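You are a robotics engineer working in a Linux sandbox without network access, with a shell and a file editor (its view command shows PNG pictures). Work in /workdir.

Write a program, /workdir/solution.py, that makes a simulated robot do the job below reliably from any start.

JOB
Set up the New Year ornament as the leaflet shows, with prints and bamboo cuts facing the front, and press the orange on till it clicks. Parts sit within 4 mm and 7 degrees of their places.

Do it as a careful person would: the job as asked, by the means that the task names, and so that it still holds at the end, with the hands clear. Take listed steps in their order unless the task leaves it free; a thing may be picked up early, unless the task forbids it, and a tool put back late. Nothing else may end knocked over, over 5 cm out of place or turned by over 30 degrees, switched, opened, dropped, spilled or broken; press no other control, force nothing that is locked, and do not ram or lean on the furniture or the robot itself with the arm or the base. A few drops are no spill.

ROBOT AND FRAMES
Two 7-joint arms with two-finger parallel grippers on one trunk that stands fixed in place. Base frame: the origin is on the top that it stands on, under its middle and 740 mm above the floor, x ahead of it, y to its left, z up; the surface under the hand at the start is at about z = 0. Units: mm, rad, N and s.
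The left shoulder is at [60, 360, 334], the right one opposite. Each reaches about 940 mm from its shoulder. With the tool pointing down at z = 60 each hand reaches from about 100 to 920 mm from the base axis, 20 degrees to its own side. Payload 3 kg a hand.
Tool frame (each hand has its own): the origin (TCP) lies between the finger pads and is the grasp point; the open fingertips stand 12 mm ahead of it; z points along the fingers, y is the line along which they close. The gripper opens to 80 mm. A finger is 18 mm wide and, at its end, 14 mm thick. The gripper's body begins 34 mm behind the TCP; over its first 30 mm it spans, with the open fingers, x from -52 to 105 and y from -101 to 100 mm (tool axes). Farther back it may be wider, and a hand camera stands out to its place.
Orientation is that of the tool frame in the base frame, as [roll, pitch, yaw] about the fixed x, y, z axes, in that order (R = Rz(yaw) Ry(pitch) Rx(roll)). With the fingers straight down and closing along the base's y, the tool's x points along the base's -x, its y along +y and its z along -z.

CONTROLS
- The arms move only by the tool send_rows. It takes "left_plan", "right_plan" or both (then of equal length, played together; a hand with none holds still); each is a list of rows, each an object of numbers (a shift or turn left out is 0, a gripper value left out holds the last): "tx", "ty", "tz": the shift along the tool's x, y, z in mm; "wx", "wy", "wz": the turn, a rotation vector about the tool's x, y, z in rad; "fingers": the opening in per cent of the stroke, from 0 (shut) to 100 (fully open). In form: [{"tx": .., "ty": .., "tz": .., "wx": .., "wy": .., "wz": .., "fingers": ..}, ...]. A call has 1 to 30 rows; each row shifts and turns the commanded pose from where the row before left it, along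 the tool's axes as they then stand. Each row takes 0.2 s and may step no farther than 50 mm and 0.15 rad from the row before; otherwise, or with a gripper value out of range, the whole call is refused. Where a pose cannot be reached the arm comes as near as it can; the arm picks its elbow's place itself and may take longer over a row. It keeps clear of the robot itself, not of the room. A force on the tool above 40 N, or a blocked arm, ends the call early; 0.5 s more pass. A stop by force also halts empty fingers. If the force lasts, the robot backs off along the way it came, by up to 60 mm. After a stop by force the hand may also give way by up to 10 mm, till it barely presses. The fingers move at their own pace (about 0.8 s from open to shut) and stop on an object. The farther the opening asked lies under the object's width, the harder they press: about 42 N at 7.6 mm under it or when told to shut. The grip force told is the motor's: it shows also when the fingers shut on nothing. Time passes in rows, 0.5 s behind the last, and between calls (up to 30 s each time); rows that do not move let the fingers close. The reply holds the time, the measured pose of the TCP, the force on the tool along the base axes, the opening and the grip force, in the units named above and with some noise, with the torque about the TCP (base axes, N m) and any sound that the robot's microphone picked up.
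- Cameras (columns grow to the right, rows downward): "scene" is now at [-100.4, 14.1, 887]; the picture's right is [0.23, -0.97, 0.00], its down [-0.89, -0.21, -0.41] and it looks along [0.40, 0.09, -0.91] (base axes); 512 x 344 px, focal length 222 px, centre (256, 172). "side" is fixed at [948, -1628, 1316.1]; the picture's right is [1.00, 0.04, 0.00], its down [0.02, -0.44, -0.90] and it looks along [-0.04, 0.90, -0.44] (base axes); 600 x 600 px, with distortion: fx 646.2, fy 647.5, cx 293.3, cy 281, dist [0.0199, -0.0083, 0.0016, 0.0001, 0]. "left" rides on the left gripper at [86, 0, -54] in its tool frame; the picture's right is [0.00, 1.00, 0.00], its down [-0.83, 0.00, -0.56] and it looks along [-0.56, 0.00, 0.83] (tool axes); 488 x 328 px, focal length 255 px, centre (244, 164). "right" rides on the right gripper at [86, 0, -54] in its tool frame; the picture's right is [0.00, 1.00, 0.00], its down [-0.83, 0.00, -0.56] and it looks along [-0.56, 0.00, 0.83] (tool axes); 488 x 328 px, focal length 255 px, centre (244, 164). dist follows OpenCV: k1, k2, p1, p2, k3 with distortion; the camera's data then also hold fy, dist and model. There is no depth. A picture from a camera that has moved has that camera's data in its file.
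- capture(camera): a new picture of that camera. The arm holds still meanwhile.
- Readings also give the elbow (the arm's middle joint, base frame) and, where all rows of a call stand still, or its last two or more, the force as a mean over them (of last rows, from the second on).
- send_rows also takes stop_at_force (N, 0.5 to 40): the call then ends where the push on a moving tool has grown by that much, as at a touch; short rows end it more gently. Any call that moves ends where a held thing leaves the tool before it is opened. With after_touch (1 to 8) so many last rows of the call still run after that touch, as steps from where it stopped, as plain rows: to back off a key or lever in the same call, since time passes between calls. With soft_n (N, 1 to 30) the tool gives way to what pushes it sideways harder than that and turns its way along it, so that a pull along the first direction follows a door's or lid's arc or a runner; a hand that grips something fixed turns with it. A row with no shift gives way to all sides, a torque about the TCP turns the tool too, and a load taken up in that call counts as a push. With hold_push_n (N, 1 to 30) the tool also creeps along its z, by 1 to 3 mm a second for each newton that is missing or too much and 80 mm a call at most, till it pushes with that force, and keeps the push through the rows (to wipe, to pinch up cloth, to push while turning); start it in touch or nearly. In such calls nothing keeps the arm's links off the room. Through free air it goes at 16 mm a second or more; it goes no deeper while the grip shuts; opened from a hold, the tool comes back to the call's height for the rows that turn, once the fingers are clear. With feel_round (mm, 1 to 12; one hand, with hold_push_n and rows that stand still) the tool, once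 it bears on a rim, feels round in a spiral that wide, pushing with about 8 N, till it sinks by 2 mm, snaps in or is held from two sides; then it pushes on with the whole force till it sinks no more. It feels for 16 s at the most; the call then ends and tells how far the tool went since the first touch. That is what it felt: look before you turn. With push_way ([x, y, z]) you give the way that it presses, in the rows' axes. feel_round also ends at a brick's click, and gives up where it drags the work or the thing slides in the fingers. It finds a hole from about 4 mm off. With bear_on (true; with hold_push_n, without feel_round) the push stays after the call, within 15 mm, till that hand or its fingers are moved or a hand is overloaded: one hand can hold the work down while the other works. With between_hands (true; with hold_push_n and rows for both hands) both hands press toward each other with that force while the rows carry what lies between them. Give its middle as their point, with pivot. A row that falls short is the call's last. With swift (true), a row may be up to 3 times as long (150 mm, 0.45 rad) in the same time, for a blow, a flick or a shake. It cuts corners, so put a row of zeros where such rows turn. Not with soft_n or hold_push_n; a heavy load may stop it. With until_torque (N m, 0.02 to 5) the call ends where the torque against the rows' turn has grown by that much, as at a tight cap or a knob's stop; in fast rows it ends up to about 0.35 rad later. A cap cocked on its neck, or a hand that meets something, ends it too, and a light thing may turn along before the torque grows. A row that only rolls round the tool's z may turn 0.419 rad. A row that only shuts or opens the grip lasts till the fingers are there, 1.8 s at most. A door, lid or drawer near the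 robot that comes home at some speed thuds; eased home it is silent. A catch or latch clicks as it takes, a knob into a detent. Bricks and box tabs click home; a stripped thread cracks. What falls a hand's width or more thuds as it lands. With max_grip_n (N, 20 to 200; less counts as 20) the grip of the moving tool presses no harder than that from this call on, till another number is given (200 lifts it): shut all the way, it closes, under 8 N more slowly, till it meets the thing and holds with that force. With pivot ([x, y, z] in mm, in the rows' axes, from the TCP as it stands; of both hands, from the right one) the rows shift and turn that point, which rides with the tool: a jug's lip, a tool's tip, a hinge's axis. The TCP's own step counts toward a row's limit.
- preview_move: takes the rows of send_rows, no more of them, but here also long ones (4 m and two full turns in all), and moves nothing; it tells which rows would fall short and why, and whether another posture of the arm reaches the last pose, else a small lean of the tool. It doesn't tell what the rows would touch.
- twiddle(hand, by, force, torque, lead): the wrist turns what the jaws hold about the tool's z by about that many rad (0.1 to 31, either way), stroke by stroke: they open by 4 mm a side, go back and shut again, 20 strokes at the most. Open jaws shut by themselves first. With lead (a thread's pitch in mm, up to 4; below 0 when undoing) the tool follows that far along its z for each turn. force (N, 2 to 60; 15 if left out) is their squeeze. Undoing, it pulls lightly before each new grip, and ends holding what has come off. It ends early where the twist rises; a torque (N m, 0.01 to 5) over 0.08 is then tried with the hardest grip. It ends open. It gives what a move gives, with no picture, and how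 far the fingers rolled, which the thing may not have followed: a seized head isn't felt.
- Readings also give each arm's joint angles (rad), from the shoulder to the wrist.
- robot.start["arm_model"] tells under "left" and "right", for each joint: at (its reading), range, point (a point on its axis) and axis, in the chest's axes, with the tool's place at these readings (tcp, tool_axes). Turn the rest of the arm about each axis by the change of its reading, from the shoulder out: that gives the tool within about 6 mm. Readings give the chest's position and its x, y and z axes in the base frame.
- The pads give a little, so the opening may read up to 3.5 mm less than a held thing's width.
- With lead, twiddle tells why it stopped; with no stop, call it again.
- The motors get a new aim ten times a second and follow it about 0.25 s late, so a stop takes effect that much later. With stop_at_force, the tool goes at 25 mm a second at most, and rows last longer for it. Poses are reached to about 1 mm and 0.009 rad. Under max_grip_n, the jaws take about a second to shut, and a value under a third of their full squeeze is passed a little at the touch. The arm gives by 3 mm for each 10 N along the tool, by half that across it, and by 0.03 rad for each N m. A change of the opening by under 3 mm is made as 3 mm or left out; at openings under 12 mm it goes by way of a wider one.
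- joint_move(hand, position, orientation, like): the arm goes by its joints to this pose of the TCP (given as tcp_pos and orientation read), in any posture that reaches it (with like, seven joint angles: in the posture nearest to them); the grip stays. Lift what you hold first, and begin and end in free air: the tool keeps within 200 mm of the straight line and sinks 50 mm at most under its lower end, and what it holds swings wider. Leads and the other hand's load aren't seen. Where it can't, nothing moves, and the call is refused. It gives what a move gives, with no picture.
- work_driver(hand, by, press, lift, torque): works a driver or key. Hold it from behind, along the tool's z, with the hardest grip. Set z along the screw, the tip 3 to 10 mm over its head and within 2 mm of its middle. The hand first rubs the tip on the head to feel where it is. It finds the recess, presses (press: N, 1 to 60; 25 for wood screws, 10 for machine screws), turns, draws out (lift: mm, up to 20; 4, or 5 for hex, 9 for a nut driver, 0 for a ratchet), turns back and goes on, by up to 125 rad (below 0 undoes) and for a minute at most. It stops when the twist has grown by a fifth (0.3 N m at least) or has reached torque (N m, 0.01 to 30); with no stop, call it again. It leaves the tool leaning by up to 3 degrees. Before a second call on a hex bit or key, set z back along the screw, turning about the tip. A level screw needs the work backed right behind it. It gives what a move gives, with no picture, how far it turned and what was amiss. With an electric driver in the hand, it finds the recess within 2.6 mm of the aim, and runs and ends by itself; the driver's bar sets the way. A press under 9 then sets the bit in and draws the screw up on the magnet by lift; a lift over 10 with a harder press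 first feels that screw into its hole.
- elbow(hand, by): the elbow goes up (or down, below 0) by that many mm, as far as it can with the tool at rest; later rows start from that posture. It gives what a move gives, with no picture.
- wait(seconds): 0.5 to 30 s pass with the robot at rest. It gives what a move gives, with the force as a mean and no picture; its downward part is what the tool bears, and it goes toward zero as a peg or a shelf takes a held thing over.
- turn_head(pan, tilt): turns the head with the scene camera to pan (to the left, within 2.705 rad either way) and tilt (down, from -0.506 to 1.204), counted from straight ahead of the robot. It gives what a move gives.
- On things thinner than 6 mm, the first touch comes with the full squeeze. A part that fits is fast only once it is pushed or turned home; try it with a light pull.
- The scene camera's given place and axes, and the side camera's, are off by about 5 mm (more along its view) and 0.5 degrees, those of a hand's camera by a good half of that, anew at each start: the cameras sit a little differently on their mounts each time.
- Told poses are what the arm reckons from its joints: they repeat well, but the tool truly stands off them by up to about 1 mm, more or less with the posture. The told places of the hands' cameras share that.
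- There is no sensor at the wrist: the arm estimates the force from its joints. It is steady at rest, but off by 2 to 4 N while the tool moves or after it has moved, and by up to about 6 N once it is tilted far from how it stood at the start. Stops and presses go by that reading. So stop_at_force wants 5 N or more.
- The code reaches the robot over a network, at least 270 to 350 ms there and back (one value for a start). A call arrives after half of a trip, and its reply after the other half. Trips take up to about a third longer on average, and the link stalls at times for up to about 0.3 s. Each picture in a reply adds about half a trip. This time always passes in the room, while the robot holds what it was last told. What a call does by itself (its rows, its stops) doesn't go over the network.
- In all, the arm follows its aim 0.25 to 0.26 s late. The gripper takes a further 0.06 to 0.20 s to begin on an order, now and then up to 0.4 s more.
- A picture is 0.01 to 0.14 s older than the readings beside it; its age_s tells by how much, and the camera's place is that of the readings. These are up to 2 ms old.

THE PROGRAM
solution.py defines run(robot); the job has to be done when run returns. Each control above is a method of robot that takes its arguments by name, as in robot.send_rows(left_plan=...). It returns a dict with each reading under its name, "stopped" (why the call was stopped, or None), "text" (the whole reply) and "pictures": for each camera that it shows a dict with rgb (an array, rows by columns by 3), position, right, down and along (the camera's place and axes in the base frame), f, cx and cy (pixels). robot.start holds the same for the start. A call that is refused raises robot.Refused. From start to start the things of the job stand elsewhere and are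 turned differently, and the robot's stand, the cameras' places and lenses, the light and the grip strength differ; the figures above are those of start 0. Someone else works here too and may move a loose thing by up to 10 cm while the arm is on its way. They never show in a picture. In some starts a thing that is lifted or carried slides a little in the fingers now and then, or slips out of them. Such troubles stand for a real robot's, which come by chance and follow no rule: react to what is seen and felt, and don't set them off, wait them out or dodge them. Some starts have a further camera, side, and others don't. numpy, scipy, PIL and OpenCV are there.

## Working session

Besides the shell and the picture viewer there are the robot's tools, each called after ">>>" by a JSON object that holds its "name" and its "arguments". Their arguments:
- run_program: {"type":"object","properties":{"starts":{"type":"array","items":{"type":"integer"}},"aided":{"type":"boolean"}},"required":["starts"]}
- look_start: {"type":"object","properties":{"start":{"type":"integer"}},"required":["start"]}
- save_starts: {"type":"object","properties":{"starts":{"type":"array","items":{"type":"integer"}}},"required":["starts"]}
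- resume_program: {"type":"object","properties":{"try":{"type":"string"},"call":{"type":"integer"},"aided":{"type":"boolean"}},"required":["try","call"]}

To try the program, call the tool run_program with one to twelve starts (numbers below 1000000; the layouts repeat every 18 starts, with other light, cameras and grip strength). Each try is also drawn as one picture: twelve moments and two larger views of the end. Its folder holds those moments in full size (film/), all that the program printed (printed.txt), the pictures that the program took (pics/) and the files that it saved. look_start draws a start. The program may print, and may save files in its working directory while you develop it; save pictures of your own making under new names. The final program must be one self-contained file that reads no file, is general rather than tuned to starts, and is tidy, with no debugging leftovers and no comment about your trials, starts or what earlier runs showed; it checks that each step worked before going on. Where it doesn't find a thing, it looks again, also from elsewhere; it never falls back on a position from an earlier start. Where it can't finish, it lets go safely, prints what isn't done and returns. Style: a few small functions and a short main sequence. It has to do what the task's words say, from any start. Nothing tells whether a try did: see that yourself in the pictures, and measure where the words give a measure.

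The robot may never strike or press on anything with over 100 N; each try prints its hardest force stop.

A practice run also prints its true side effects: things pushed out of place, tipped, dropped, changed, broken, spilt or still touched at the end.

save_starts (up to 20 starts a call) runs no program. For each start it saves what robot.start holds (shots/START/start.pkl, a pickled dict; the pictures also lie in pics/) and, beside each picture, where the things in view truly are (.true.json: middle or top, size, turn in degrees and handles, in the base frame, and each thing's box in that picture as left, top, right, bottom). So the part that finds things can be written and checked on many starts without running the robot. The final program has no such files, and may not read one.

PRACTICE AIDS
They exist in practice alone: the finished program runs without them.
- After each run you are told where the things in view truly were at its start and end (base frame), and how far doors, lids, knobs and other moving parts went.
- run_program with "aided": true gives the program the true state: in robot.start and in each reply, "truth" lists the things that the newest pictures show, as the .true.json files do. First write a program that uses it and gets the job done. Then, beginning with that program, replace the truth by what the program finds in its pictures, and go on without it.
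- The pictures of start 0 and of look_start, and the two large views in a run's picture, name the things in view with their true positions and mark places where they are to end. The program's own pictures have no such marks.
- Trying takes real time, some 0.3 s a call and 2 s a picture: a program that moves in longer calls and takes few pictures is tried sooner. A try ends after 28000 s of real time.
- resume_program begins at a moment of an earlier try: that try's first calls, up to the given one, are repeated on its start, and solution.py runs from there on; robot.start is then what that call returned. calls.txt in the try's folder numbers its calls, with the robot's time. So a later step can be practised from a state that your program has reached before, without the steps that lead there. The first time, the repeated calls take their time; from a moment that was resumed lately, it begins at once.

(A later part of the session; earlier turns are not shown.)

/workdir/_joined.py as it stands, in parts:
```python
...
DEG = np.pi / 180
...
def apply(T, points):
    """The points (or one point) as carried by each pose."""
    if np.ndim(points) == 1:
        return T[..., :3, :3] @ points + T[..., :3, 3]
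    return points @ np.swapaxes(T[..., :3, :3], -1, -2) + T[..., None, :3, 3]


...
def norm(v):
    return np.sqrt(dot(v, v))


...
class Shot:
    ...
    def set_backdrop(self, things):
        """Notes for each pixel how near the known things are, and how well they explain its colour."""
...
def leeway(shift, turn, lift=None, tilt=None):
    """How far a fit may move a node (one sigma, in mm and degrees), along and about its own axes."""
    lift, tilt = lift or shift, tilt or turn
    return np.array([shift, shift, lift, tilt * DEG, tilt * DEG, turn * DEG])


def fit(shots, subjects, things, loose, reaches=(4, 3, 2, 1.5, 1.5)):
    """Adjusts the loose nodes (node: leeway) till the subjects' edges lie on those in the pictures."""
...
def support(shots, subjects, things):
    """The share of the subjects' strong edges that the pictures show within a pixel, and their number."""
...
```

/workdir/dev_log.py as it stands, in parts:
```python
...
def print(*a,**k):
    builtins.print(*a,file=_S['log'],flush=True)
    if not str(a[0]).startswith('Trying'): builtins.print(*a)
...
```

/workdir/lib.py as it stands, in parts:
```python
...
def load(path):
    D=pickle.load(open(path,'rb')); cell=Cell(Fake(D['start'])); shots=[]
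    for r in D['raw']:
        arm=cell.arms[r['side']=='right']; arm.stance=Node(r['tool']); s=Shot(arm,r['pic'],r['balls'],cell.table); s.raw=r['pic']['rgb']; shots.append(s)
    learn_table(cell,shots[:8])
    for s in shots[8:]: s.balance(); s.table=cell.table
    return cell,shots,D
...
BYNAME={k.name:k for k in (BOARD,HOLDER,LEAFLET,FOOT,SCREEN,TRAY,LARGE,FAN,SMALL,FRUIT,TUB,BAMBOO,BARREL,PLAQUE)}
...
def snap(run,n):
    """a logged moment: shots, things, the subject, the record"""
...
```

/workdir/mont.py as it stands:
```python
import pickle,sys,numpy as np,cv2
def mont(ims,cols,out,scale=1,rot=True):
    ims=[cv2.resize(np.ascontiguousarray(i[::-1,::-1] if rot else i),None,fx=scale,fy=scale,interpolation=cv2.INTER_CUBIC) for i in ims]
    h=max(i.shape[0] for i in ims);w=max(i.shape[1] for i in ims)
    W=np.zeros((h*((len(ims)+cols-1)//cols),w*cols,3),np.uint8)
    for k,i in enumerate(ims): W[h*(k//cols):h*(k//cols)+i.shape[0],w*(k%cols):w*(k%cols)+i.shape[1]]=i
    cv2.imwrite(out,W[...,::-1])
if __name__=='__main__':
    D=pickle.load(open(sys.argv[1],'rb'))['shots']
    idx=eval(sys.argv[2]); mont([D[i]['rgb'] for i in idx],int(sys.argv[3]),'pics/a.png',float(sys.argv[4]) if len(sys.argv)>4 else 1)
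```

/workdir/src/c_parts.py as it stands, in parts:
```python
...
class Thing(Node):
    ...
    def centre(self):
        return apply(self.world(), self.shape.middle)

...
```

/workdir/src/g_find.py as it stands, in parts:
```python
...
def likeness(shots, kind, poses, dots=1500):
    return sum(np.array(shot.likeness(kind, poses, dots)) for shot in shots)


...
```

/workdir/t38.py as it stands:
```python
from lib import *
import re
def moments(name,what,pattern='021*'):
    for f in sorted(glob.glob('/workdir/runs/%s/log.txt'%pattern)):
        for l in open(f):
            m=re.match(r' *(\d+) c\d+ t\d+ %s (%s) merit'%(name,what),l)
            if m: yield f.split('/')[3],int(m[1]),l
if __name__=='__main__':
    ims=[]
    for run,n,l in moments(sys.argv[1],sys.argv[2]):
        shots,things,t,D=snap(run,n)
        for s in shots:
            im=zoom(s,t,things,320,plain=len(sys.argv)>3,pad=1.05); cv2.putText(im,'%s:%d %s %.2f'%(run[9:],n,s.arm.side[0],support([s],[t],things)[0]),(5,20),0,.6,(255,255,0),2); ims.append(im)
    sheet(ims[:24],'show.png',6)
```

```bash
cd /workdir && cat > t62.py <<'E'
from lib import *
R=[r for f in glob.glob('o60_%s_*.pkl'%sys.argv[1]) for r in pickle.load(open(f,'rb'))]
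def tilt(T): return np.arccos(np.clip(T[2,2],-1,1))/DEG
for w in (.25,.5,1,2,4):
  for bonus in (.1,.2):
    bad=[]
    for name,run,n,u,A,B in R:
        k=BYNAME[name]
        q=lambda m,c:m-min(c,2)/4+w*c
        H=[(q(m,c)+bonus*(1+w),T) for m,T,c in A]+[(q(m,c),T) for m,T,c in B]
        T=max(H,key=lambda p:p[0])[1]; tt=u['tilt'] if name!='foot' else min(u['tilt'],180-u['tilt'])
        d=norm(apply(T,k.shape.middle)-u['centre'])
        if d>4 or abs(tilt(T)-tt)>8: bad.append('%s%s:%d d%.0f t%.0f/%d'%(name[:3],run[9:],n,d,tilt(T),tt))
    print(w,bonus,len(bad),'; '.join(bad))
E
python t62.py near
```

```text
0.25 0.1 9 foo46:7 d19 t99/90; pla20:23 d84 t85/0; pla22:31 d6 t176/0; sma31:7 d4 t35/0; ora19:25 d0 t77/42; ora22:51 d1 t42/0; ora38:50 d2 t155/0; ora45:13 d2 t33/180; tub20:65 d58 t0/92
0.25 0.2 8 foo46:7 d19 t99/90; pla20:23 d84 t85/0; pla22:31 d6 t176/0; sma31:7 d10 t0/0; ora19:25 d0 t77/42; ora23:41 d0 t0/180; ora45:13 d0 t0/180; tub20:65 d58 t0/92
0.5 0.1 9 foo46:7 d19 t99/90; pla20:23 d84 t85/0; pla22:31 d6 t176/0; sma31:7 d6 t43/0; ora19:25 d0 t77/42; ora22:51 d1 t42/0; ora38:50 d2 t155/0; ora45:13 d2 t33/180; tub20:65 d58 t0/92
0.5 0.2 8 foo46:7 d19 t99/90; pla20:23 d84 t85/0; pla22:31 d6 t176/0; sma31:7 d6 t43/0; ora19:25 d0 t77/42; ora23:41 d0 t0/180; ora45:13 d0 t0/180; tub20:65 d58 t0/92
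1 0.1 8 foo46:7 d19 t99/90; bam38:21 d44 t96/94; pla20:23 d84 t85/0; pla22:31 d12 t156/0; sma31:7 d7 t50/0; ora19:25 d0 t77/42; ora38:50 d2 t155/0; tub20:65 d58 t0/92
1 0.2 10 foo22:13 d87 t0/90; foo46:7 d19 t99/90; bam38:21 d44 t96/94; pla20:23 d84 t85/0; pla22:31 d12 t156/0; sma31:7 d7 t50/0; ora19:25 d0 t77/42; ora23:41 d0 t0/180; ora45:13 d0 t0/180; tub20:65 d58 t0/92
2 0.1 13 foo22:13 d99 t1/90; foo46:7 d37 t21/90; bam38:21 d44 t96/94; pla20:23 d84 t85/0; pla22:31 d12 t156/0; sma31:7 d7 t50/0; sma49:54 d5 t27/0; ora19:25 d0 t77/42; ora21:28 d1 t157/0; ora38:50 d2 t155/0; ora45:13 d1 t77/180; tub20:65 d58 t0/92; bar38:13 d7 t147/86
2 0.2 11 foo22:13 d99 t1/90; foo46:7 d37 t21/90; bam38:21 d44 t96/94; pla20:23 d84 t85/0; pla22:31 d12 t156/0; sma31:7 d7 t50/0; ora19:25 d0 t77/42; ora38:50 d2 t155/0; ora45:13 d1 t77/180; tub20:65 d58 t0/92; bar38:13 d7 t147/86
4 0.1 16 foo22:13 d99 t1/90; foo46:7 d37 t21/90; bam38:21 d44 t96/94; pla20:23 d84 t85/0; pla22:31 d12 t156/0; sma31:7 d7 t50/0; sma49:54 d5 t27/0; ora19:25 d0 t109/42; ora20:59 d1 t21/0; ora21:28 d1 t157/0; ora38:50 d3 t100/0; ora45:13 d0 t113/180; ora46:67 d1 t156/0; tub20:65 d58 t0/92; tub23:61 d7 t129/92; bar38:13 d7 t147/86
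4 0.2 13 foo22:13 d99 t1/90; foo46:7 d37 t21/90; bam38:21 d44 t96/94; pla20:23 d84 t85/0; pla22:31 d12 t156/0; sma31:7 d7 t50/0; sma49:54 d5 t27/0; ora19:25 d0 t109/42; ora38:50 d3 t100/0; ora45:13 d0 t113/180; tub20:65 d58 t0/92; tub23:61 d7 t129/92; bar38:13 d7 t147/86
```

```bash
cd /workdir && cat > t63.py <<'E'
from lib import *
R=[r for f in glob.glob('o60_%s_*.pkl'%sys.argv[1]) for r in pickle.load(open(f,'rb'))]
out=[]
for name,run,n,u,A,B in R:
    shots,things,t,D=snap(run,n); others=[x for x in things if x is not t]
    for s in shots: s.set_backdrop(others)
    H=[]
    for up,(m,T,c) in [(1,h) for h in A]+[(0,h) for h in B]:
        t.T=T
        if up: fit(shots,[t],things,{t:leeway(2,3,1,.02)},(2.5,1.5))
        sh,cnt=support(shots,[t],things); sc,ar=likeness(shots,t.kind,t.T[None])[:,0]
        H.append((up,sh*cnt,cnt-sh*cnt,sc,ar,norm(t.centre()-u['centre']),np.arccos(min(t.T[2,2],1))/DEG,apply(t.T,t.shape.corners)[:,2].min()))
    out.append((name,run,n,u,np.array(H)))
pickle.dump(out,open('o63.pkl','wb'))
E
cat > t64.py <<'E'
import pickle,numpy as np,itertools
R=pickle.load(open('o63.pkl','rb')); res=[]
def test(Q):
    bad=[]
    for name,run,n,u,H in R:
        if (run[9:],n) in (('46',7),('20',23),('20',65),('22',31),('19',25)): continue
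        up,f,m,sc,ar,d,t,low=H.T; k=Q(up,f,m,sc,ar,low).argmax(); tt=u['tilt'] if name!='foot' else min(u['tilt'],180-u['tilt'])
        if d[k]>4 or abs(t[k]-tt)>8: bad.append('%s%s:%d d%.0f t%.0f/%d'%(name[:3],run[9:],n,d[k],t[k],tt))
    return bad
for b,c,bonus,pen in itertools.product((0,.5,1),(0,.02,.05,.1,.2),(0,.05,.1,.2),(0,1)):
    def Q(up,f,m,sc,ar,low):
        q=f-b*m+c*sc; return q+abs(q)*bonus*up-1000*pen*(low<-3)
    bad=test(Q); res.append((len(bad),b,c,bonus,pen,bad))
for r in sorted(res)[:14]: print(r)
print()
for w,bonus,pen in itertools.product((.25,.5,1),(.05,.1,.2),(0,1)):
    print(w,bonus,pen,test(lambda up,f,m,sc,ar,low:f/(f+m+15)+w*sc/(ar+50)+bonus*up-pen*(low<-3)))
E
export OMP_NUM_THREADS=1 OPENBLAS_NUM_THREADS=1; python t63.py near; python t64.py
```

```text
(2, 0.5, 0.05, 0.2, 0, ['sma31:7 d4 t30/0', 'lar49:60 d4 t0/13'])
(2, 0.5, 0.05, 0.2, 1, ['sma31:7 d4 t30/0', 'lar49:60 d4 t0/13'])
(2, 1, 0.05, 0.2, 0, ['sma31:7 d4 t30/0', 'lar49:60 d4 t0/13'])
(2, 1, 0.05, 0.2, 1, ['sma31:7 d4 t30/0', 'lar49:60 d4 t0/13'])
(3, 0, 0.1, 0.1, 0, ['sma31:7 d4 t30/0', 'lar20:53 d4 t27/0', 'lar49:60 d4 t0/13'])
(3, 0, 0.1, 0.1, 1, ['sma31:7 d4 t30/0', 'lar20:53 d4 t27/0', 'lar49:60 d4 t0/13'])
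(3, 0.5, 0.1, 0.1, 0, ['sma31:7 d4 t30/0', 'lar20:53 d4 t27/0', 'lar49:60 d4 t0/13'])
(3, 0.5, 0.1, 0.1, 1, ['sma31:7 d4 t30/0', 'lar20:53 d4 t27/0', 'lar49:60 d4 t0/13'])
(3, 1, 0.1, 0.1, 0, ['sma31:7 d4 t30/0', 'lar20:53 d4 t27/0', 'lar49:60 d4 t0/13'])
(3, 1, 0.1, 0.1, 1, ['sma31:7 d4 t30/0', 'lar20:53 d4 t27/0', 'lar49:60 d4 t0/13'])
(4, 0, 0.1, 0.05, 0, ['sma31:7 d4 t30/0', 'lar20:53 d4 t27/0', 'ora20:59 d1 t160/0', 'ora38:50 d2 t155/0'])
(4, 0, 0.1, 0.05, 1, ['sma31:7 d4 t30/0', 'lar20:53 d4 t27/0', 'ora20:59 d1 t160/0', 'ora38:50 d2 t155/0'])
(4, 0.5, 0.02, 0.2, 1, ['sma31:7 d11 t141/0', 'lar20:53 d14 t172/0', 'ora22:51 d1 t143/0', 'ora38:50 d2 t155/0'])
(4, 0.5, 0.05, 0.05, 0, ['sma31:7 d4 t30/0', 'ora20:59 d1 t160/0', 'ora22:51 d1 t143/0', 'ora38:50 d2 t155/0'])

0.25 0.05 0 ['sma31:7 d4 t35/0', 'ora20:59 d1 t21/0', 'ora22:51 d1 t42/0', 'ora38:50 d2 t155/0', 'ora45:13 d2 t33/180']
0.25 0.05 1 ['sma31:7 d4 t35/0', 'ora20:59 d1 t21/0', 'ora22:51 d1 t42/0', 'ora38:50 d2 t155/0', 'ora45:13 d2 t33/180']
0.25 0.1 0 ['sma31:7 d4 t35/0', 'ora22:51 d1 t42/0', 'ora38:50 d2 t155/0', 'ora45:13 d2 t33/180']
0.25 0.1 1 ['sma31:7 d4 t35/0', 'ora22:51 d1 t42/0', 'ora38:50 d2 t155/0', 'ora45:13 d2 t33/180']
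0.25 0.2 0 ['sma31:7 d10 t0/0', 'ora23:41 d0 t0/180', 'ora45:13 d2 t33/180']
0.25 0.2 1 ['sma31:7 d10 t0/0', 'ora23:41 d0 t0/180', 'ora45:13 d2 t33/180']
0.5 0.05 0 ['sma31:7 d6 t43/0', 'ora20:59 d1 t21/0', 'ora21:28 d1 t34/0', 'ora22:51 d1 t42/0', 'ora38:50 d2 t155/0', 'ora45:13 d2 t33/180', 'ora46:67 d1 t16/0']
0.5 0.05 1 ['sma31:7 d6 t43/0', 'ora20:59 d1 t21/0', 'ora21:28 d1 t34/0', 'ora22:51 d1 t42/0', 'ora38:50 d2 t155/0', 'ora45:13 d2 t33/180', 'ora46:67 d1 t16/0']
0.5 0.1 0 ['sma31:7 d6 t43/0', 'ora22:51 d1 t42/0', 'ora38:50 d2 t155/0', 'ora45:13 d2 t33/180']
0.5 0.1 1 ['sma31:7 d6 t43/0', 'ora22:51 d1 t42/0', 'ora38:50 d2 t155/0', 'ora45:13 d2 t33/180']
0.5 0.2 0 ['sma31:7 d6 t43/0', 'ora38:50 d2 t155/0', 'ora45:13 d2 t33/180']
0.5 0.2 1 ['sma31:7 d6 t43/0', 'ora38:50 d2 t155/0', 'ora45:13 d2 t33/180']
1 0.05 0 ['bam38:21 d44 t96/94', 'sma31:7 d7 t50/0', 'sma49:54 d5 t27/0', 'ora20:59 d1 t21/0', 'ora21:28 d1 t18/0', 'ora22:51 d1 t42/0', 'ora38:50 d2 t155/0', 'ora46:67 d1 t16/0']
1 0.05 1 ['sma31:7 d7 t50/0', 'ora20:59 d1 t21/0', 'ora21:28 d1 t18/0', 'ora22:51 d1 t42/0', 'ora38:50 d2 t155/0', 'ora46:67 d1 t16/0']
1 0.1 0 ['bam38:21 d44 t96/94', 'sma31:7 d7 t50/0', 'ora20:59 d1 t21/0', 'ora22:51 d1 t42/0', 'ora38:50 d2 t155/0', 'ora46:67 d1 t16/0']
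1 0.1 1 ['sma31:7 d7 t50/0', 'ora20:59 d1 t21/0', 'ora22:51 d1 t42/0', 'ora38:50 d2 t155/0', 'ora46:67 d1 t16/0']
1 0.2 0 ['bam38:21 d44 t96/94', 'sma31:7 d7 t50/0', 'ora22:51 d1 t42/0', 'ora38:50 d2 t155/0']
1 0.2 1 ['sma31:7 d7 t50/0', 'ora22:51 d1 t42/0', 'ora38:50 d2 t155/0']
```

```bash
cd /workdir && export OMP_NUM_THREADS=1 OPENBLAS_NUM_THREADS=1; (python t60.py far "small mochi,large mochi,orange,tub,barrel" > o1.txt 2>&1 &) ; (python t60.py far "foot,tray,bamboo,plaque" > o2.txt 2>&1 &); for f in runs/02[1-4]*/log.txt; do awk '/survey/{exit} /find /{ $1=""; sub(/ *\[\[.*/,""); printf "%s;",$0 }' $f | sed 's/ mochi//g; s/find //g'; echo " $f" | cut -c6-20; done | cut -c1-230
```

```text
 board 1.26; holder 0.87; leaflet 0.39; leaflet 0.25; leaflet 0.18; leaflet 0.26; leaflet 0.57; leaflet 0.68; tray 1.16; foot 1.24; large 1.31; small 1.36; orange 1.46; bamboo 1.09; bamboo 1.01; barrel 1.13; tub 1.29; tub 1.25;/02
 board 1.02; holder 0.86; leaflet 0.61; tray 1.02; foot 1.15; large 1.29; small 1.37; orange 1.36; bamboo 1.09; bamboo 1.09; barrel 1.25; tub 1.32; tub 1.30;/021_start10/lo
 board 1.02; holder 0.94; leaflet 0.46; leaflet 0.25; leaflet 0.41; leaflet 0.55; leaflet 0.54; leaflet 0.44; leaflet 0.49; leaflet 0.49; leaflet 0.28; board 1.46; holder 0.93; leaflet 0.58; leaflet 0.72; tray 1.01; foot 1.19; lar
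 board 1.07; holder 0.94; leaflet 0.52; leaflet 0.44; leaflet 0.38; leaflet 0.40; leaflet 0.64; tray 0.97; foot 1.15; large 1.35; small 1.38; orange 1.42; bamboo 1.17; bamboo 1.12; barrel 1.18; tub 1.33; tub 1.35;/021_start15/lo
 board 1.06; holder 0.92; leaflet 0.39; leaflet 0.33; leaflet 0.17; leaflet 0.21; leaflet 0.34; leaflet 0.76; tray 1.00; foot 1.26; large 1.28; small 1.36; orange 1.35; bamboo 1.01; bamboo 1.11; barrel 1.22; tub 1.28; tub 1.26;/02
 board 1.05; holder 1.02; leaflet 0.79; tray 1.06; foot 1.30; large 1.36; small 1.31; orange 1.43; bamboo 1.12; bamboo 1.19; barrel 1.10; tub 1.34; tub 1.31;/021_start17/lo
 board 1.19; holder 0.93; leaflet 0.52; leaflet 0.41; leaflet 0.34; leaflet 0.36; leaflet 0.65; tray 1.00; foot 0.95; large 1.38; small 1.29; orange 1.36; bamboo 1.14; bamboo 1.17; barrel 1.19; tub 1.37; tub 1.32;/021_start4/log
 board 1.35; holder 0.91; leaflet 0.34; leaflet 0.38; leaflet 0.25; leaflet 0.24; leaflet 0.57; leaflet 0.48; leaflet 0.28; leaflet 0.30; leaflet 0.46; board 1.46; holder 0.90; leaflet 0.36; leaflet 0.37; leaflet 0.26; leaflet 0.2
 board 0.86; holder 1.04; leaflet 0.61; tray 1.13; foot 1.35; large 1.38; small 1.30; orange 1.41; bamboo 1.16; bamboo 1.18; barrel 1.13; tub 1.35; tub 1.36;/021_start8/log
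 board 1.10; holder 0.97; leaflet 0.52; leaflet 0.43; leaflet 0.49; leaflet 0.44; leaflet 0.68; tray 0.95; foot 1.21; large 1.34; small 1.33; orange 1.36; bamboo 1.10; bamboo 1.10; barrel 1.08; tub 1.29; tub 1.29;/021_start9/log
 board 1.05; holder 0.93; leaflet 0.87; tray 1.11; foot 1.30; large 1.41; small 1.36; orange 1.36; bamboo 1.16; bamboo 1.11; barrel 1.30; tub 1.27; tub 1.23;/023_start0/log
 board 1.25; holder 0.90; leaflet 0.77; tray 1.16; foot 1.26; large 1.33; small 1.30; orange 1.44; bamboo 1.08; bamboo 1.02; barrel 1.13; tub 1.28; tub 1.23;/023_start1/log
 board 0.97; holder 0.92; leaflet 0.81; tray 0.93; foot 1.15; large 1.34; small 1.27; orange 1.39; bamboo 0.99; bamboo 1.04; barrel 1.13; tub 1.26; tub 1.16;/023_start11/lo
 board 1.07; holder 0.98; leaflet 0.96; tray 0.99; foot 1.05; large 1.29; small 1.29; orange 1.26; bamboo 1.19; bamboo 1.26; barrel 1.26; tub 1.35; tub 1.13;/023_start12/lo
 board 1.01; holder 0.96; leaflet 0.75; tray 1.00; foot 1.23; large 1.29; small 1.33; orange 1.33; bamboo 1.06; bamboo 1.16; barrel 1.31; tub 1.40; tub 1.35;/023_start13/lo
 board 0.87; holder 0.90; leaflet 0.69; tray 0.15; tray 1.04; foot 0.86; foot 1.01; large 1.04; small 1.07; orange 1.42; bamboo 1.05; bamboo 1.03; barrel 0.97; tub 1.28; tub 1.14;/023_start14/lo
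 board 1.07; holder 0.96; leaflet 0.73; tray 1.00; foot 1.24; large 1.29; small 1.36; orange 1.31; bamboo 1.03; bamboo 1.13; barrel 1.25; tub 1.27; tub 1.26;/023_start16/lo
 board 1.07; holder 0.96; leaflet 0.97; tray 1.12; foot 1.29; large 1.25; small 1.40; orange 1.41; bamboo 1.11; bamboo 1.17; barrel 1.20; tub 1.36; tub 1.32;/023_start2/log
 board 1.07; holder 0.85; leaflet 0.85; tray 1.06; foot 1.19; large 1.25; small 1.35; orange 1.34; bamboo 1.06; bamboo 1.16; barrel 1.20; tub 1.28; tub 1.26;/023_start3/log
 board 0.99; holder 0.91; leaflet 0.90; tray 0.94; foot 1.16; large 1.13; small 1.08; orange 1.25; bamboo 1.13; bamboo 1.14; barrel 0.96; tub 1.27; tub 1.23;/023_start5/log
 board 0.96; holder 0.88; leaflet 0.92; tray 1.04; foot 1.01; large 1.34; small 1.30; orange 1.38; bamboo 1.01; bamboo 1.01; barrel 0.92; tub 1.11; tub 1.17;/023_start7/log
 board 0.86; holder 1.05; leaflet 0.95; tray 1.11; foot 1.36; large 1.40; small 1.25; orange 1.35; bamboo 1.18; bamboo 1.19; barrel 1.16; tub 1.34; tub 1.35;/023_start8/log
 board 0.88; holder 0.92; leaflet 0.05; leaflet 0.97; tray 1.10; foot 1.22; large 1.29; small 1.35; orange 1.39; bamboo 1.09; bamboo 1.08; barrel 1.09; tub 1.31; tub 1.30;/024_start19/lo
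 board 1.10; holder 0.99; leaflet 1.04; tray 1.07; foot 1.19; large 1.18; small 1.36; orange 1.37; bamboo 1.14; bamboo 1.20; barrel 1.20; tub 1.29; tub 1.34;/024_start20/lo
 board 1.20; holder 0.93; leaflet 0.85; tray 1.01; foot 1.22; large 1.33; small 1.34; orange 1.32; bamboo 1.23; bamboo 1.14; barrel 1.14; tub 1.33; tub 1.30;/024_start21/lo
 board 0.98; holder 0.98; leaflet 0.95; tray 1.09; foot 1.19; large 1.39; small 1.32; orange 1.36; bamboo 1.17; bamboo 1.16; barrel 1.27; tub 1.35; tub 1.31;/024_start22/lo
 board 1.10; holder 0.96; leaflet 0.98; tray 0.99; foot 1.19; large 1.27; small 1.30; orange 1.39; bamboo 1.08; bamboo 1.11; barrel 1.06; tub 1.35; tub 1.25;/024_start23/lo
 board 1.05; holder 0.94; leaflet 0.82; tray 1.13; foot 1.25; large 1.38; small 1.26; orange 1.33; bamboo 1.07; bamboo 1.02; barrel 0.97; tub 1.25; tub 1.27;/024_start26/lo
 board 1.16; holder 0.95; leaflet 0.81; tray 1.10; foot 1.28; large 1.39; small 1.35; orange 1.37; bamboo 1.19; bamboo 1.17; barrel 1.15; tub 1.37; tub 1.41;/024_start27/lo
 board 1.15; holder 0.89; leaflet 0.82; tray 0.90; foot 1.11; large 1.25; small 1.35; orange 1.30; bamboo 1.14; bamboo 1.27; barrel 1.35; tub 1.34; tub 1.37;/024_start31/lo
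 board 1.07; holder 0.75; holder 0.65; holder 0.68; holder 0.76; holder 0.81; leaflet 0.93; tray 0.60; tray 0.98; foot 0.81; foot 0.89; large 1.14; small 1.20; orange 1.21; bamboo 0.87; bamboo 1.10; bamboo 0.00 False; bamboo 0.00 
 board 0.86; holder 0.94; leaflet 0.83; tray 1.04; foot 1.28; large 1.38; small 1.35; orange 1.33; bamboo 1.03; bamboo 1.05; barrel 1.11; tub 1.34; tub 1.38;/024_start45/lo
 board 0.84; holder 1.06; leaflet 0.81; tray 1.13; foot 1.35; large 1.25; small 1.30; orange 1.38; bamboo 1.17; bamboo 1.17; barrel 1.37; tub 1.36; tub 1.33;/024_start46/lo
 board 0.91; holder 1.03; leaflet 0.85; tray 1.12; foot 1.39; large 1.29; small 1.39; orange 1.32; bamboo 1.25; bamboo 1.19; barrel 1.36; tub 1.37; tub 1.38;/024_start49/lo
```

```bash
cd /workdir && awk '/mode/{exit} {print}' runs/024_start38/log.txt | cut -c1-150; grep -E "take merit" runs/024_start38/log.txt | cut -c1-100 | head -40
```

```text
        find board 1.07 [[ -0.   -0.    1. ]
 [423.  -51.9  -0. ]] 
        find holder 0.75 [[  -0.    -0.     1. ]
 [ 476.7 -463.4    0. ]] 
        find holder 0.65 [[   0.    -0.     1. ]
 [ 478.2 -462.2    0. ]] 
        find holder 0.68 [[  -0.     0.     1. ]
 [ 477.8 -462.2   -0. ]] 
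        find holder 0.76 [[   0.     0.     1. ]
 [ 477.4 -461.7   -0. ]] 
        find holder 0.81 [[   0.     0.     1. ]
 [ 478.  -460.4    0. ]] 
        find leaflet 0.93 [[  0.    0.    1. ]
 [675.5 -51.8   0. ]] 
        find tray 0.60 [[  0.    0.    1. ]
 [116.1 149.9   0. ]] 
        find tray 0.98 [[ -0.    0.    1. ]
 [115.8 150.1   0. ]] 
        find foot 0.81 [[ -0.   -0.    1. ]
 [235.  -63.8   0. ]] 
        find foot 0.89 [[ -0.    0.    1. ]
 [235.3 -64.2   0. ]] 
        find large mochi 1.14 [[ -0.    0.    1. ]
 [452.6 185.2   0. ]] 
        find small mochi 1.20 [[  0.    0.    1. ]
 [380.9 336.8  -0. ]] 
        find orange 1.21 [[ -0.   -0.    1. ]
 [298.4 147.4  -0. ]] 
        find bamboo 0.87 [[   0.    -0.     1. ]
 [ 251.  -367.6    0. ]] 
        find bamboo 1.10 [[   0.     0.     1. ]
 [ 251.7 -367.7   -0. ]] 
        find bamboo 0.00 False 
        find bamboo 0.00 False 
        find bamboo 0.00 False 
        find bamboo 0.07 [[  -0.     0.     1. ]
 [ 622.6 -237.8   -0. ]] 
        find bamboo 1.02 [[   0.     0.     1. ]
 [ 348.9 -400.4    0. ]] 
        find barrel 0.86 [[  -0.    -0.     1. ]
 [ 214.5 -213.9    0. ]] 
        find barrel 0.87 [[  -0.    -0.     1. ]
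 [ 215.2 -213.6    0. ]] 
        find barrel 1.11 [[  -0.     0.     1. ]
 [ 215.5 -212.5    0. ]] 
        find tub 1.10 [[  -0.    -0.     1. ]
 [ 345.7 -318.4    0. ]] 
        find tub 1.01 [[ -0.   -0.    1. ]
 [135.2 -43.    0. ]] 
  1 c227 t537 survey board [421.1 -51.1  -0. ] -85 err [ 0.1 -0.1 -1. ] yaw -1 tilt 0/0
  1 c227 t537 survey holder [ 477.3 -463.3    0. ] -76 err [ 0.3 -1.3  0. ] yaw -0 tilt 0/0
  1 c227 t537 survey screen [ 506.4 -456.2    8. ] -76 err [ 0.3 -1.2 -0.5] yaw -0 tilt 0/0
  1 c227 t537 survey fan [ 436.3 -421.8    8. ] -76 err [ 0.3 -0.8  0. ] yaw -0 tilt 0/0
  1 c227 t537 survey plaque [ 462.3 -528.7    8. ] -76 err [ 0.3 -0.7  0. ] yaw -0 tilt 0/0
  1 c227 t537 survey leaflet [675.5 -51.8   0. ] -103 err [-23.3   4.9   0.4] yaw -0 tilt 0/0
  1 c227 t537 survey tray [115.8 150.1   0. ] -7 err [-0.2  0.1 -0.5] yaw -0 tilt 0/0
  1 c227 t537 survey foot [235.3 -64.2   0. ] -5 err [-0.7 -0.2  0. ] yaw 0 tilt 0/0
  1 c227 t537 survey large mochi [452.6 185.2   0. ] -2 err [ 0.6  0.2 -0.1] yaw 0 tilt 0/0
  1 c227 t537 survey small mochi [380.9 336.8  -0. ] 1 err [-0.1 -1.2 -0.5] yaw -0 tilt 0/0
  1 c227 t537 survey orange [298.4 147.4  -0. ] -7 err [ 1.4 -0.6  0.1] yaw 0 tilt 0/0
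  1 c227 t537 survey bamboo [ 251.7 -367.7   -0. ] -61 err [-0.3 -0.7  0.2] yaw -3 tilt 0/0
  1 c227 t537 survey bamboo [ 348.9 -400.4    0. ] -153 err [-1.1  0.6  0.3] yaw 2 tilt 0/0
  1 c227 t537 survey barrel [ 215.5 -212.5    0. ] 165 err [0.6 0.6 0. ] yaw -2 tilt 0/0
  1 c227 t537 survey tub [ 345.7 -318.4    0. ] 9 err [-0.3 -1.4 -0.1] yaw -0 tilt 0/0
  1 c227 t537 survey tub [135.2 -43.    0. ] -3 err [-0.8  0.  -0.1] yaw -0 tilt 0/0
  2 c231 t546 tub take merit 1.14 l0.67/361 miss  err [ 1.7 -0.  -0. ] yaw -0 tilt 0/0 
  3 c234 t550 tub take merit 1.29 l0.81/529 miss  err [2.  0.2 0.5] yaw -0 tilt 0/0 
  4 c237 t554 tub take merit 1.17 l0.71/664 miss  err [2.3 0.3 0.7] yaw -0 tilt 0/0 
  8 c279 t625 barrel take merit 0.91 l0.44/215 miss  err [ 0.4 -1.  -0.2] yaw -0 tilt 0/0 
  9 c282 t629 barrel take merit 0.94 l0.55/349 miss  err [ 0.5 -1.4 -0.3] yaw 1 tilt 0/0 
 10 c285 t632 barrel take merit 0.79 l0.65/458 miss  err [ 0.9 -1.4  0.4] yaw 1 tilt 0/0 
 14 c317 t682 plaque take merit 0.52 r0.35/111 miss  err [-0.  -1.1  0. ] yaw -0 tilt 0/0 
 15 c321 t686 plaque take merit 0.65 r0.53/109 miss  err [ 0.2 -1.1  0. ] yaw -0 tilt 0/0 
 16 c331 t702 bamboo take merit 1.25 l0.93/235 miss  err [-1.5  0.4  0.2] yaw -0 tilt 0/0 
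 17 c334 t705 bamboo take merit 1.27 l0.94/252 miss  err [-1.6  0.3  0.3] yaw 1 tilt 0/0 
 18 c337 t709 bamboo take merit 1.29 l0.84/342 miss  err [-2.1  0.1  0.7] yaw 1 tilt 0/0 
 22 c371 t771 large mochi take merit 1.10 l0.68/110 miss  err [0.5 1.  0.4] yaw -0 tilt 0/0 
 23 c374 t775 large mochi take merit 1.06 l0.61/167 miss  err [0.3 1.5 1.1] yaw -0 tilt 0/0 
 24 c377 t779 large mochi take merit 0.92 l0.45/183 miss  err [0.3 1.9 1.3] yaw 0 tilt 0/0 
 28 c413 t868 foot take merit 0.64 l0.56/327 miss  err [0.9 0.3 0.2] yaw 0 tilt 0/0 
 29 c416 t874 foot take merit -0.55 l0.01/385 miss  err [-42.1 -38.7   0.3] yaw 2 tilt 0/0 
 30 c424 t887 foot take merit -0.65 l0.01/105 miss  err [-43.1 -40.2   0.3] yaw 2 tilt 0/0 
 31 c436 t920 tray take merit 0.95 r0.81/714 miss  err [-0.1  0.1 -0.3] yaw -0 tilt 0/0 
 32 c439 t927 tray take merit 0.99 r0.83/634 miss  err [-0.2  0.3  0. ] yaw -0 tilt 0/0 
 33 c442 t932 tray take merit 0.88 r0.81/475 miss  err [-0.1  0.3  0. ] yaw -0 tilt 0/0 
 37 c474 t1005 bamboo take merit 0.99 l0.84/222 miss  err [-0.7 -0.1  0.3] yaw -1 tilt 0/0 
 38 c477 t1011 bamboo take merit 0.88 l0.77/244 miss  err [-0.8  0.1  0.4] yaw -1 tilt 0/0 
 39 c480 t1018 bamboo take merit 0.79 l0.43/345 miss  err [-1.1 -0.   0.4] yaw -3 tilt 0/0 
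 43 c518 t1121 small mochi take merit -0.76 l0.00/63 miss  err [ 20.  -40.4  -0.5] yaw 0 tilt 0/0 
 44 c529 t1151 small mochi take merit -0.77 r0.00/74 miss  err [ 22.8 -40.1  -0.3] yaw -0 tilt 0/0 
 45 c535 t1164 orange take merit 0.98 r0.57/79 miss  err [ 0.5 -0.4  0. ] yaw 0 tilt 0/0 
 46 c538 t1171 orange take merit 1.16 r0.74/113 miss  err [ 0.5  0.3 -0.1] yaw -0 tilt 0/0 
 47 c541 t1175 orange take merit 1.14 r0.81/154 miss  err [ 0.3 -0.4  0.8] yaw -0 tilt 0/0 
 51 c584 t1274 tub take merit 0.79 l0.41/251 miss  err [ 0.4  0.1 -0.3] yaw 0 tilt 0/0 
 52 c587 t1280 tub take merit 0.88 l0.53/460 miss  err [0.8 0.8 0.2] yaw -0 tilt 0/0 
 53 c590 t1285 tub take merit 0.89 l0.63/576 miss  err [0.9 1.3 0.9] yaw -0 tilt 0/0 
 57 c624 t1365 screen take merit 1.44 r0.97/469 miss  err [ 0.3 -0.8 -0.6] yaw -0 tilt 0/0 
 58 c627 t1369 screen take merit 1.34 r0.87/473 miss  err [-0.  -0.4 -0.7] yaw -0 tilt 0/0 
 59 c630 t1375 screen take merit 0.83 r0.81/485 miss  err [-0.1 -0.  -1. ] yaw -0 tilt 0/0 
```

```bash
cd /workdir && sleep 420; cat > t65.py <<'E'
from lib import *
for f in sorted(glob.glob('o60_far_*.pkl')):
    for name,run,n,u,A,B in pickle.load(open(f,'rb')):
        k=BYNAME[name]; H=[(m,norm(apply(T,k.shape.middle)-u['centre'])) for m,T,c in A+B]
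        print('%s %s:%d %.2f/%.2f'%(name[:5],run[9:],n,max([m for m,d in H if d<30]+[0]),max([m for m,d in H if d>=30]+[0])),end='; ')
E
python t65.py; tail -n1 o1.txt o2.txt; pgrep -f t60
```

```text
foot 19:42 1.24/0.69; foot 20:28 1.14/0.13; foot 22:12 0.00/0.53; foot 23:34 0.67/0.31; foot 26:41 0.76/0.20; foot 27:34 0.87/0.46; foot 45:24 0.81/0.23; foot 46:6 0.50/0.49; foot 49:33 1.22/0.43; tray 19:18 1.06/0.00; tray 20:12 0.86/0.44; tray 21:34 1.44/0.00; tray 22:18 1.09/0.35; tray 23:20 1.09/0.27; tray 26:7 0.99/0.34; tray 27:12 1.15/0.58; tray 31:23 1.12/0.49; tray 38:35 1.08/0.41; tray 45:44 1.07/0.32; tray 46:12 1.41/0.24; tray 49:45 1.16/0.37; bambo 19:12 1.23/0.20; bambo 19:30 1.23/1.21; bambo 20:34 1.22/0.73; bambo 20:46 1.15/1.16; bambo 21:13 1.22/0.00; bambo 22:56 1.21/0.09; bambo 23:46 0.91/0.44; bambo 26:47 1.05/0.71; bambo 26:53 1.24/0.77; bambo 27:26 1.31/0.12; bambo 38:20 0.94/0.45; bambo 38:41 1.11/0.45; bambo 45:30 1.17/0.67; bambo 45:56 1.26/1.13; bambo 46:36 1.21/0.64; bambo 46:42 1.01/0.53; bambo 49:6 1.28/0.32; bambo 49:27 1.14/0.57; plaqu 19:6 1.18/0.90; plaqu 20:22 0.62/0.75; plaqu 22:30 1.18/0.77; plaqu 23:13 0.82/0.60; plaqu 26:13 1.08/0.88; plaqu 27:20 1.25/0.68; plaqu 45:36 0.98/0.66; plaqu 46:60 1.15/1.03; plaqu 49:18 1.12/0.89; small 19:50 1.21/0.99; small 21:7 1.36/0.00; small 22:6 1.16/0.00; small 23:67 1.37/0.88; small 26:20 0.96/0.82; small 27:40 1.34/0.83; small 31:6 1.22/0.09; small 45:6 1.15/0.04; small 46:24 1.14/0.51; small 49:53 1.28/0.60; large 19:56 1.26/0.87; large 20:52 1.41/0.00; large 22:38 1.34/1.05; large 23:7 1.30/0.38; large 26:34 1.13/1.08; large 27:6 1.38/0.00; large 31:29 1.39/0.53; large 38:26 1.04/0.90; large 46:30 1.20/0.07; large 49:59 1.18/0.73; orang 19:24 1.33/0.17; orang 20:58 0.12/0.21; orang 21:27 1.27/0.44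; orang 22:50 1.18/0.43; orang 23:40 1.04/0.00; orang 27:46 1.35/0.28; orang 38:49 0.30/0.33; orang 45:12 1.29/0.35; orang 46:66 1.35/0.45; tub 19:36 1.26/0.35; tub 19:62 1.23/0.66; tub 20:6 1.32/0.00; tub 20:64 1.34/1.22; tub 21:20 1.25/0.00; tub 22:24 1.34/0.01; tub 23:53 1.31/0.31; tub 23:60 1.16/0.21; tub 26:27 1.23/0.53; tub 27:52 1.34/0.46; tub 31:17 1.26/0.25; tub 38:6 1.04/0.04; tub 38:55 0.95/0.15; tub 45:18 1.38/0.23; tub 45:50 1.26/0.00; tub 46:18 1.28/0.43; tub 46:48 1.27/1.27; tub 49:12 1.44/0.92; barre 20:40 1.16/0.65; barre 22:44 1.18/0.41; barre 26:60 0.84/0.43; barre 38:12 0.82/0.01; ==> o1.txt <==
barrel 38:12 true t86 z16  UP 0.41(0.6) d12 t0 |  ANY 0.82(1.1) d8 t42 | 0.79(0.6) d2 t86 | 0.67(1.0) d7 t39 | 10s

==> o2.txt <==
plaque 49:18 true t90 z3  UP 0.45(0.2) d222 t0 |  ANY 1.12(1.4) d2 t90 | 1.03(1.4) d2 t91 | 1.03(1.3) d1 t98 | 11s
```

```bash
cd /workdir && cat > t66.py <<'E'
import glob,re,collections,sys
R=collections.defaultdict(list)
for f in sorted(glob.glob('runs/%s/log.txt'%sys.argv[1])):
    for l in open(f):
        m=re.match(r' *(\d+) c\d+ t\d+ (.*) (%s) merit (\S+)'%sys.argv[2],l)
        if m: R[m[2]].append((float(m[4]),f.split('/')[1].replace('_start',':')+':'+m[1]))
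for k in R: print(k,len(R[k]),' '.join('%.2f(%s)'%x for x in sorted(R[k])[:5]))
E
python t66.py '02[13]*' verify
```

```text
foot 22 1.20(023:12:30) 1.22(021:4:11) 1.24(021:10:11) 1.26(023:16:11) 1.27(021:13:11)
screen 22 -0.09(021:8:45) 0.54(023:14:21) 0.62(021:17:21) 0.66(021:16:21) 0.66(021:6:21)
tray 21 1.23(023:8:31) 1.30(023:3:36) 1.31(021:16:34) 1.33(021:1:35) 1.33(023:7:37)
large mochi 20 0.91(021:16:44) 0.93(023:0:49) 0.95(023:11:46) 0.95(023:16:41) 0.96(023:3:46)
fan 20 1.20(021:6:51) 1.24(021:9:52) 1.26(023:0:59) 1.26(023:5:51) 1.29(023:16:51)
small mochi 20 0.61(023:12:107) 0.63(021:15:61) 0.67(023:13:67) 0.69(021:17:61) 0.69(021:4:61)
orange 20 1.19(023:11:76) 1.21(023:7:77) 1.25(023:0:79) 1.25(023:14:84) 1.26(023:1:74)
tub 40 0.40(023:12:147) 1.08(021:17:91) 1.12(023:14:115) 1.23(023:13:97) 1.24(021:17:81)
bamboo 47 1.01(023:12:223) 1.04(023:12:332) 1.06(023:14:127) 1.11(023:7:121) 1.15(023:7:109)
barrel 21 1.13(023:5:134) 1.15(023:7:155) 1.16(021:16:131) 1.17(023:0:134) 1.17(023:1:133)
plaque 15 0.79(023:11:153) 0.82(023:16:137) 0.82(023:5:155) 0.88(023:8:135) 0.89(023:7:165)
```

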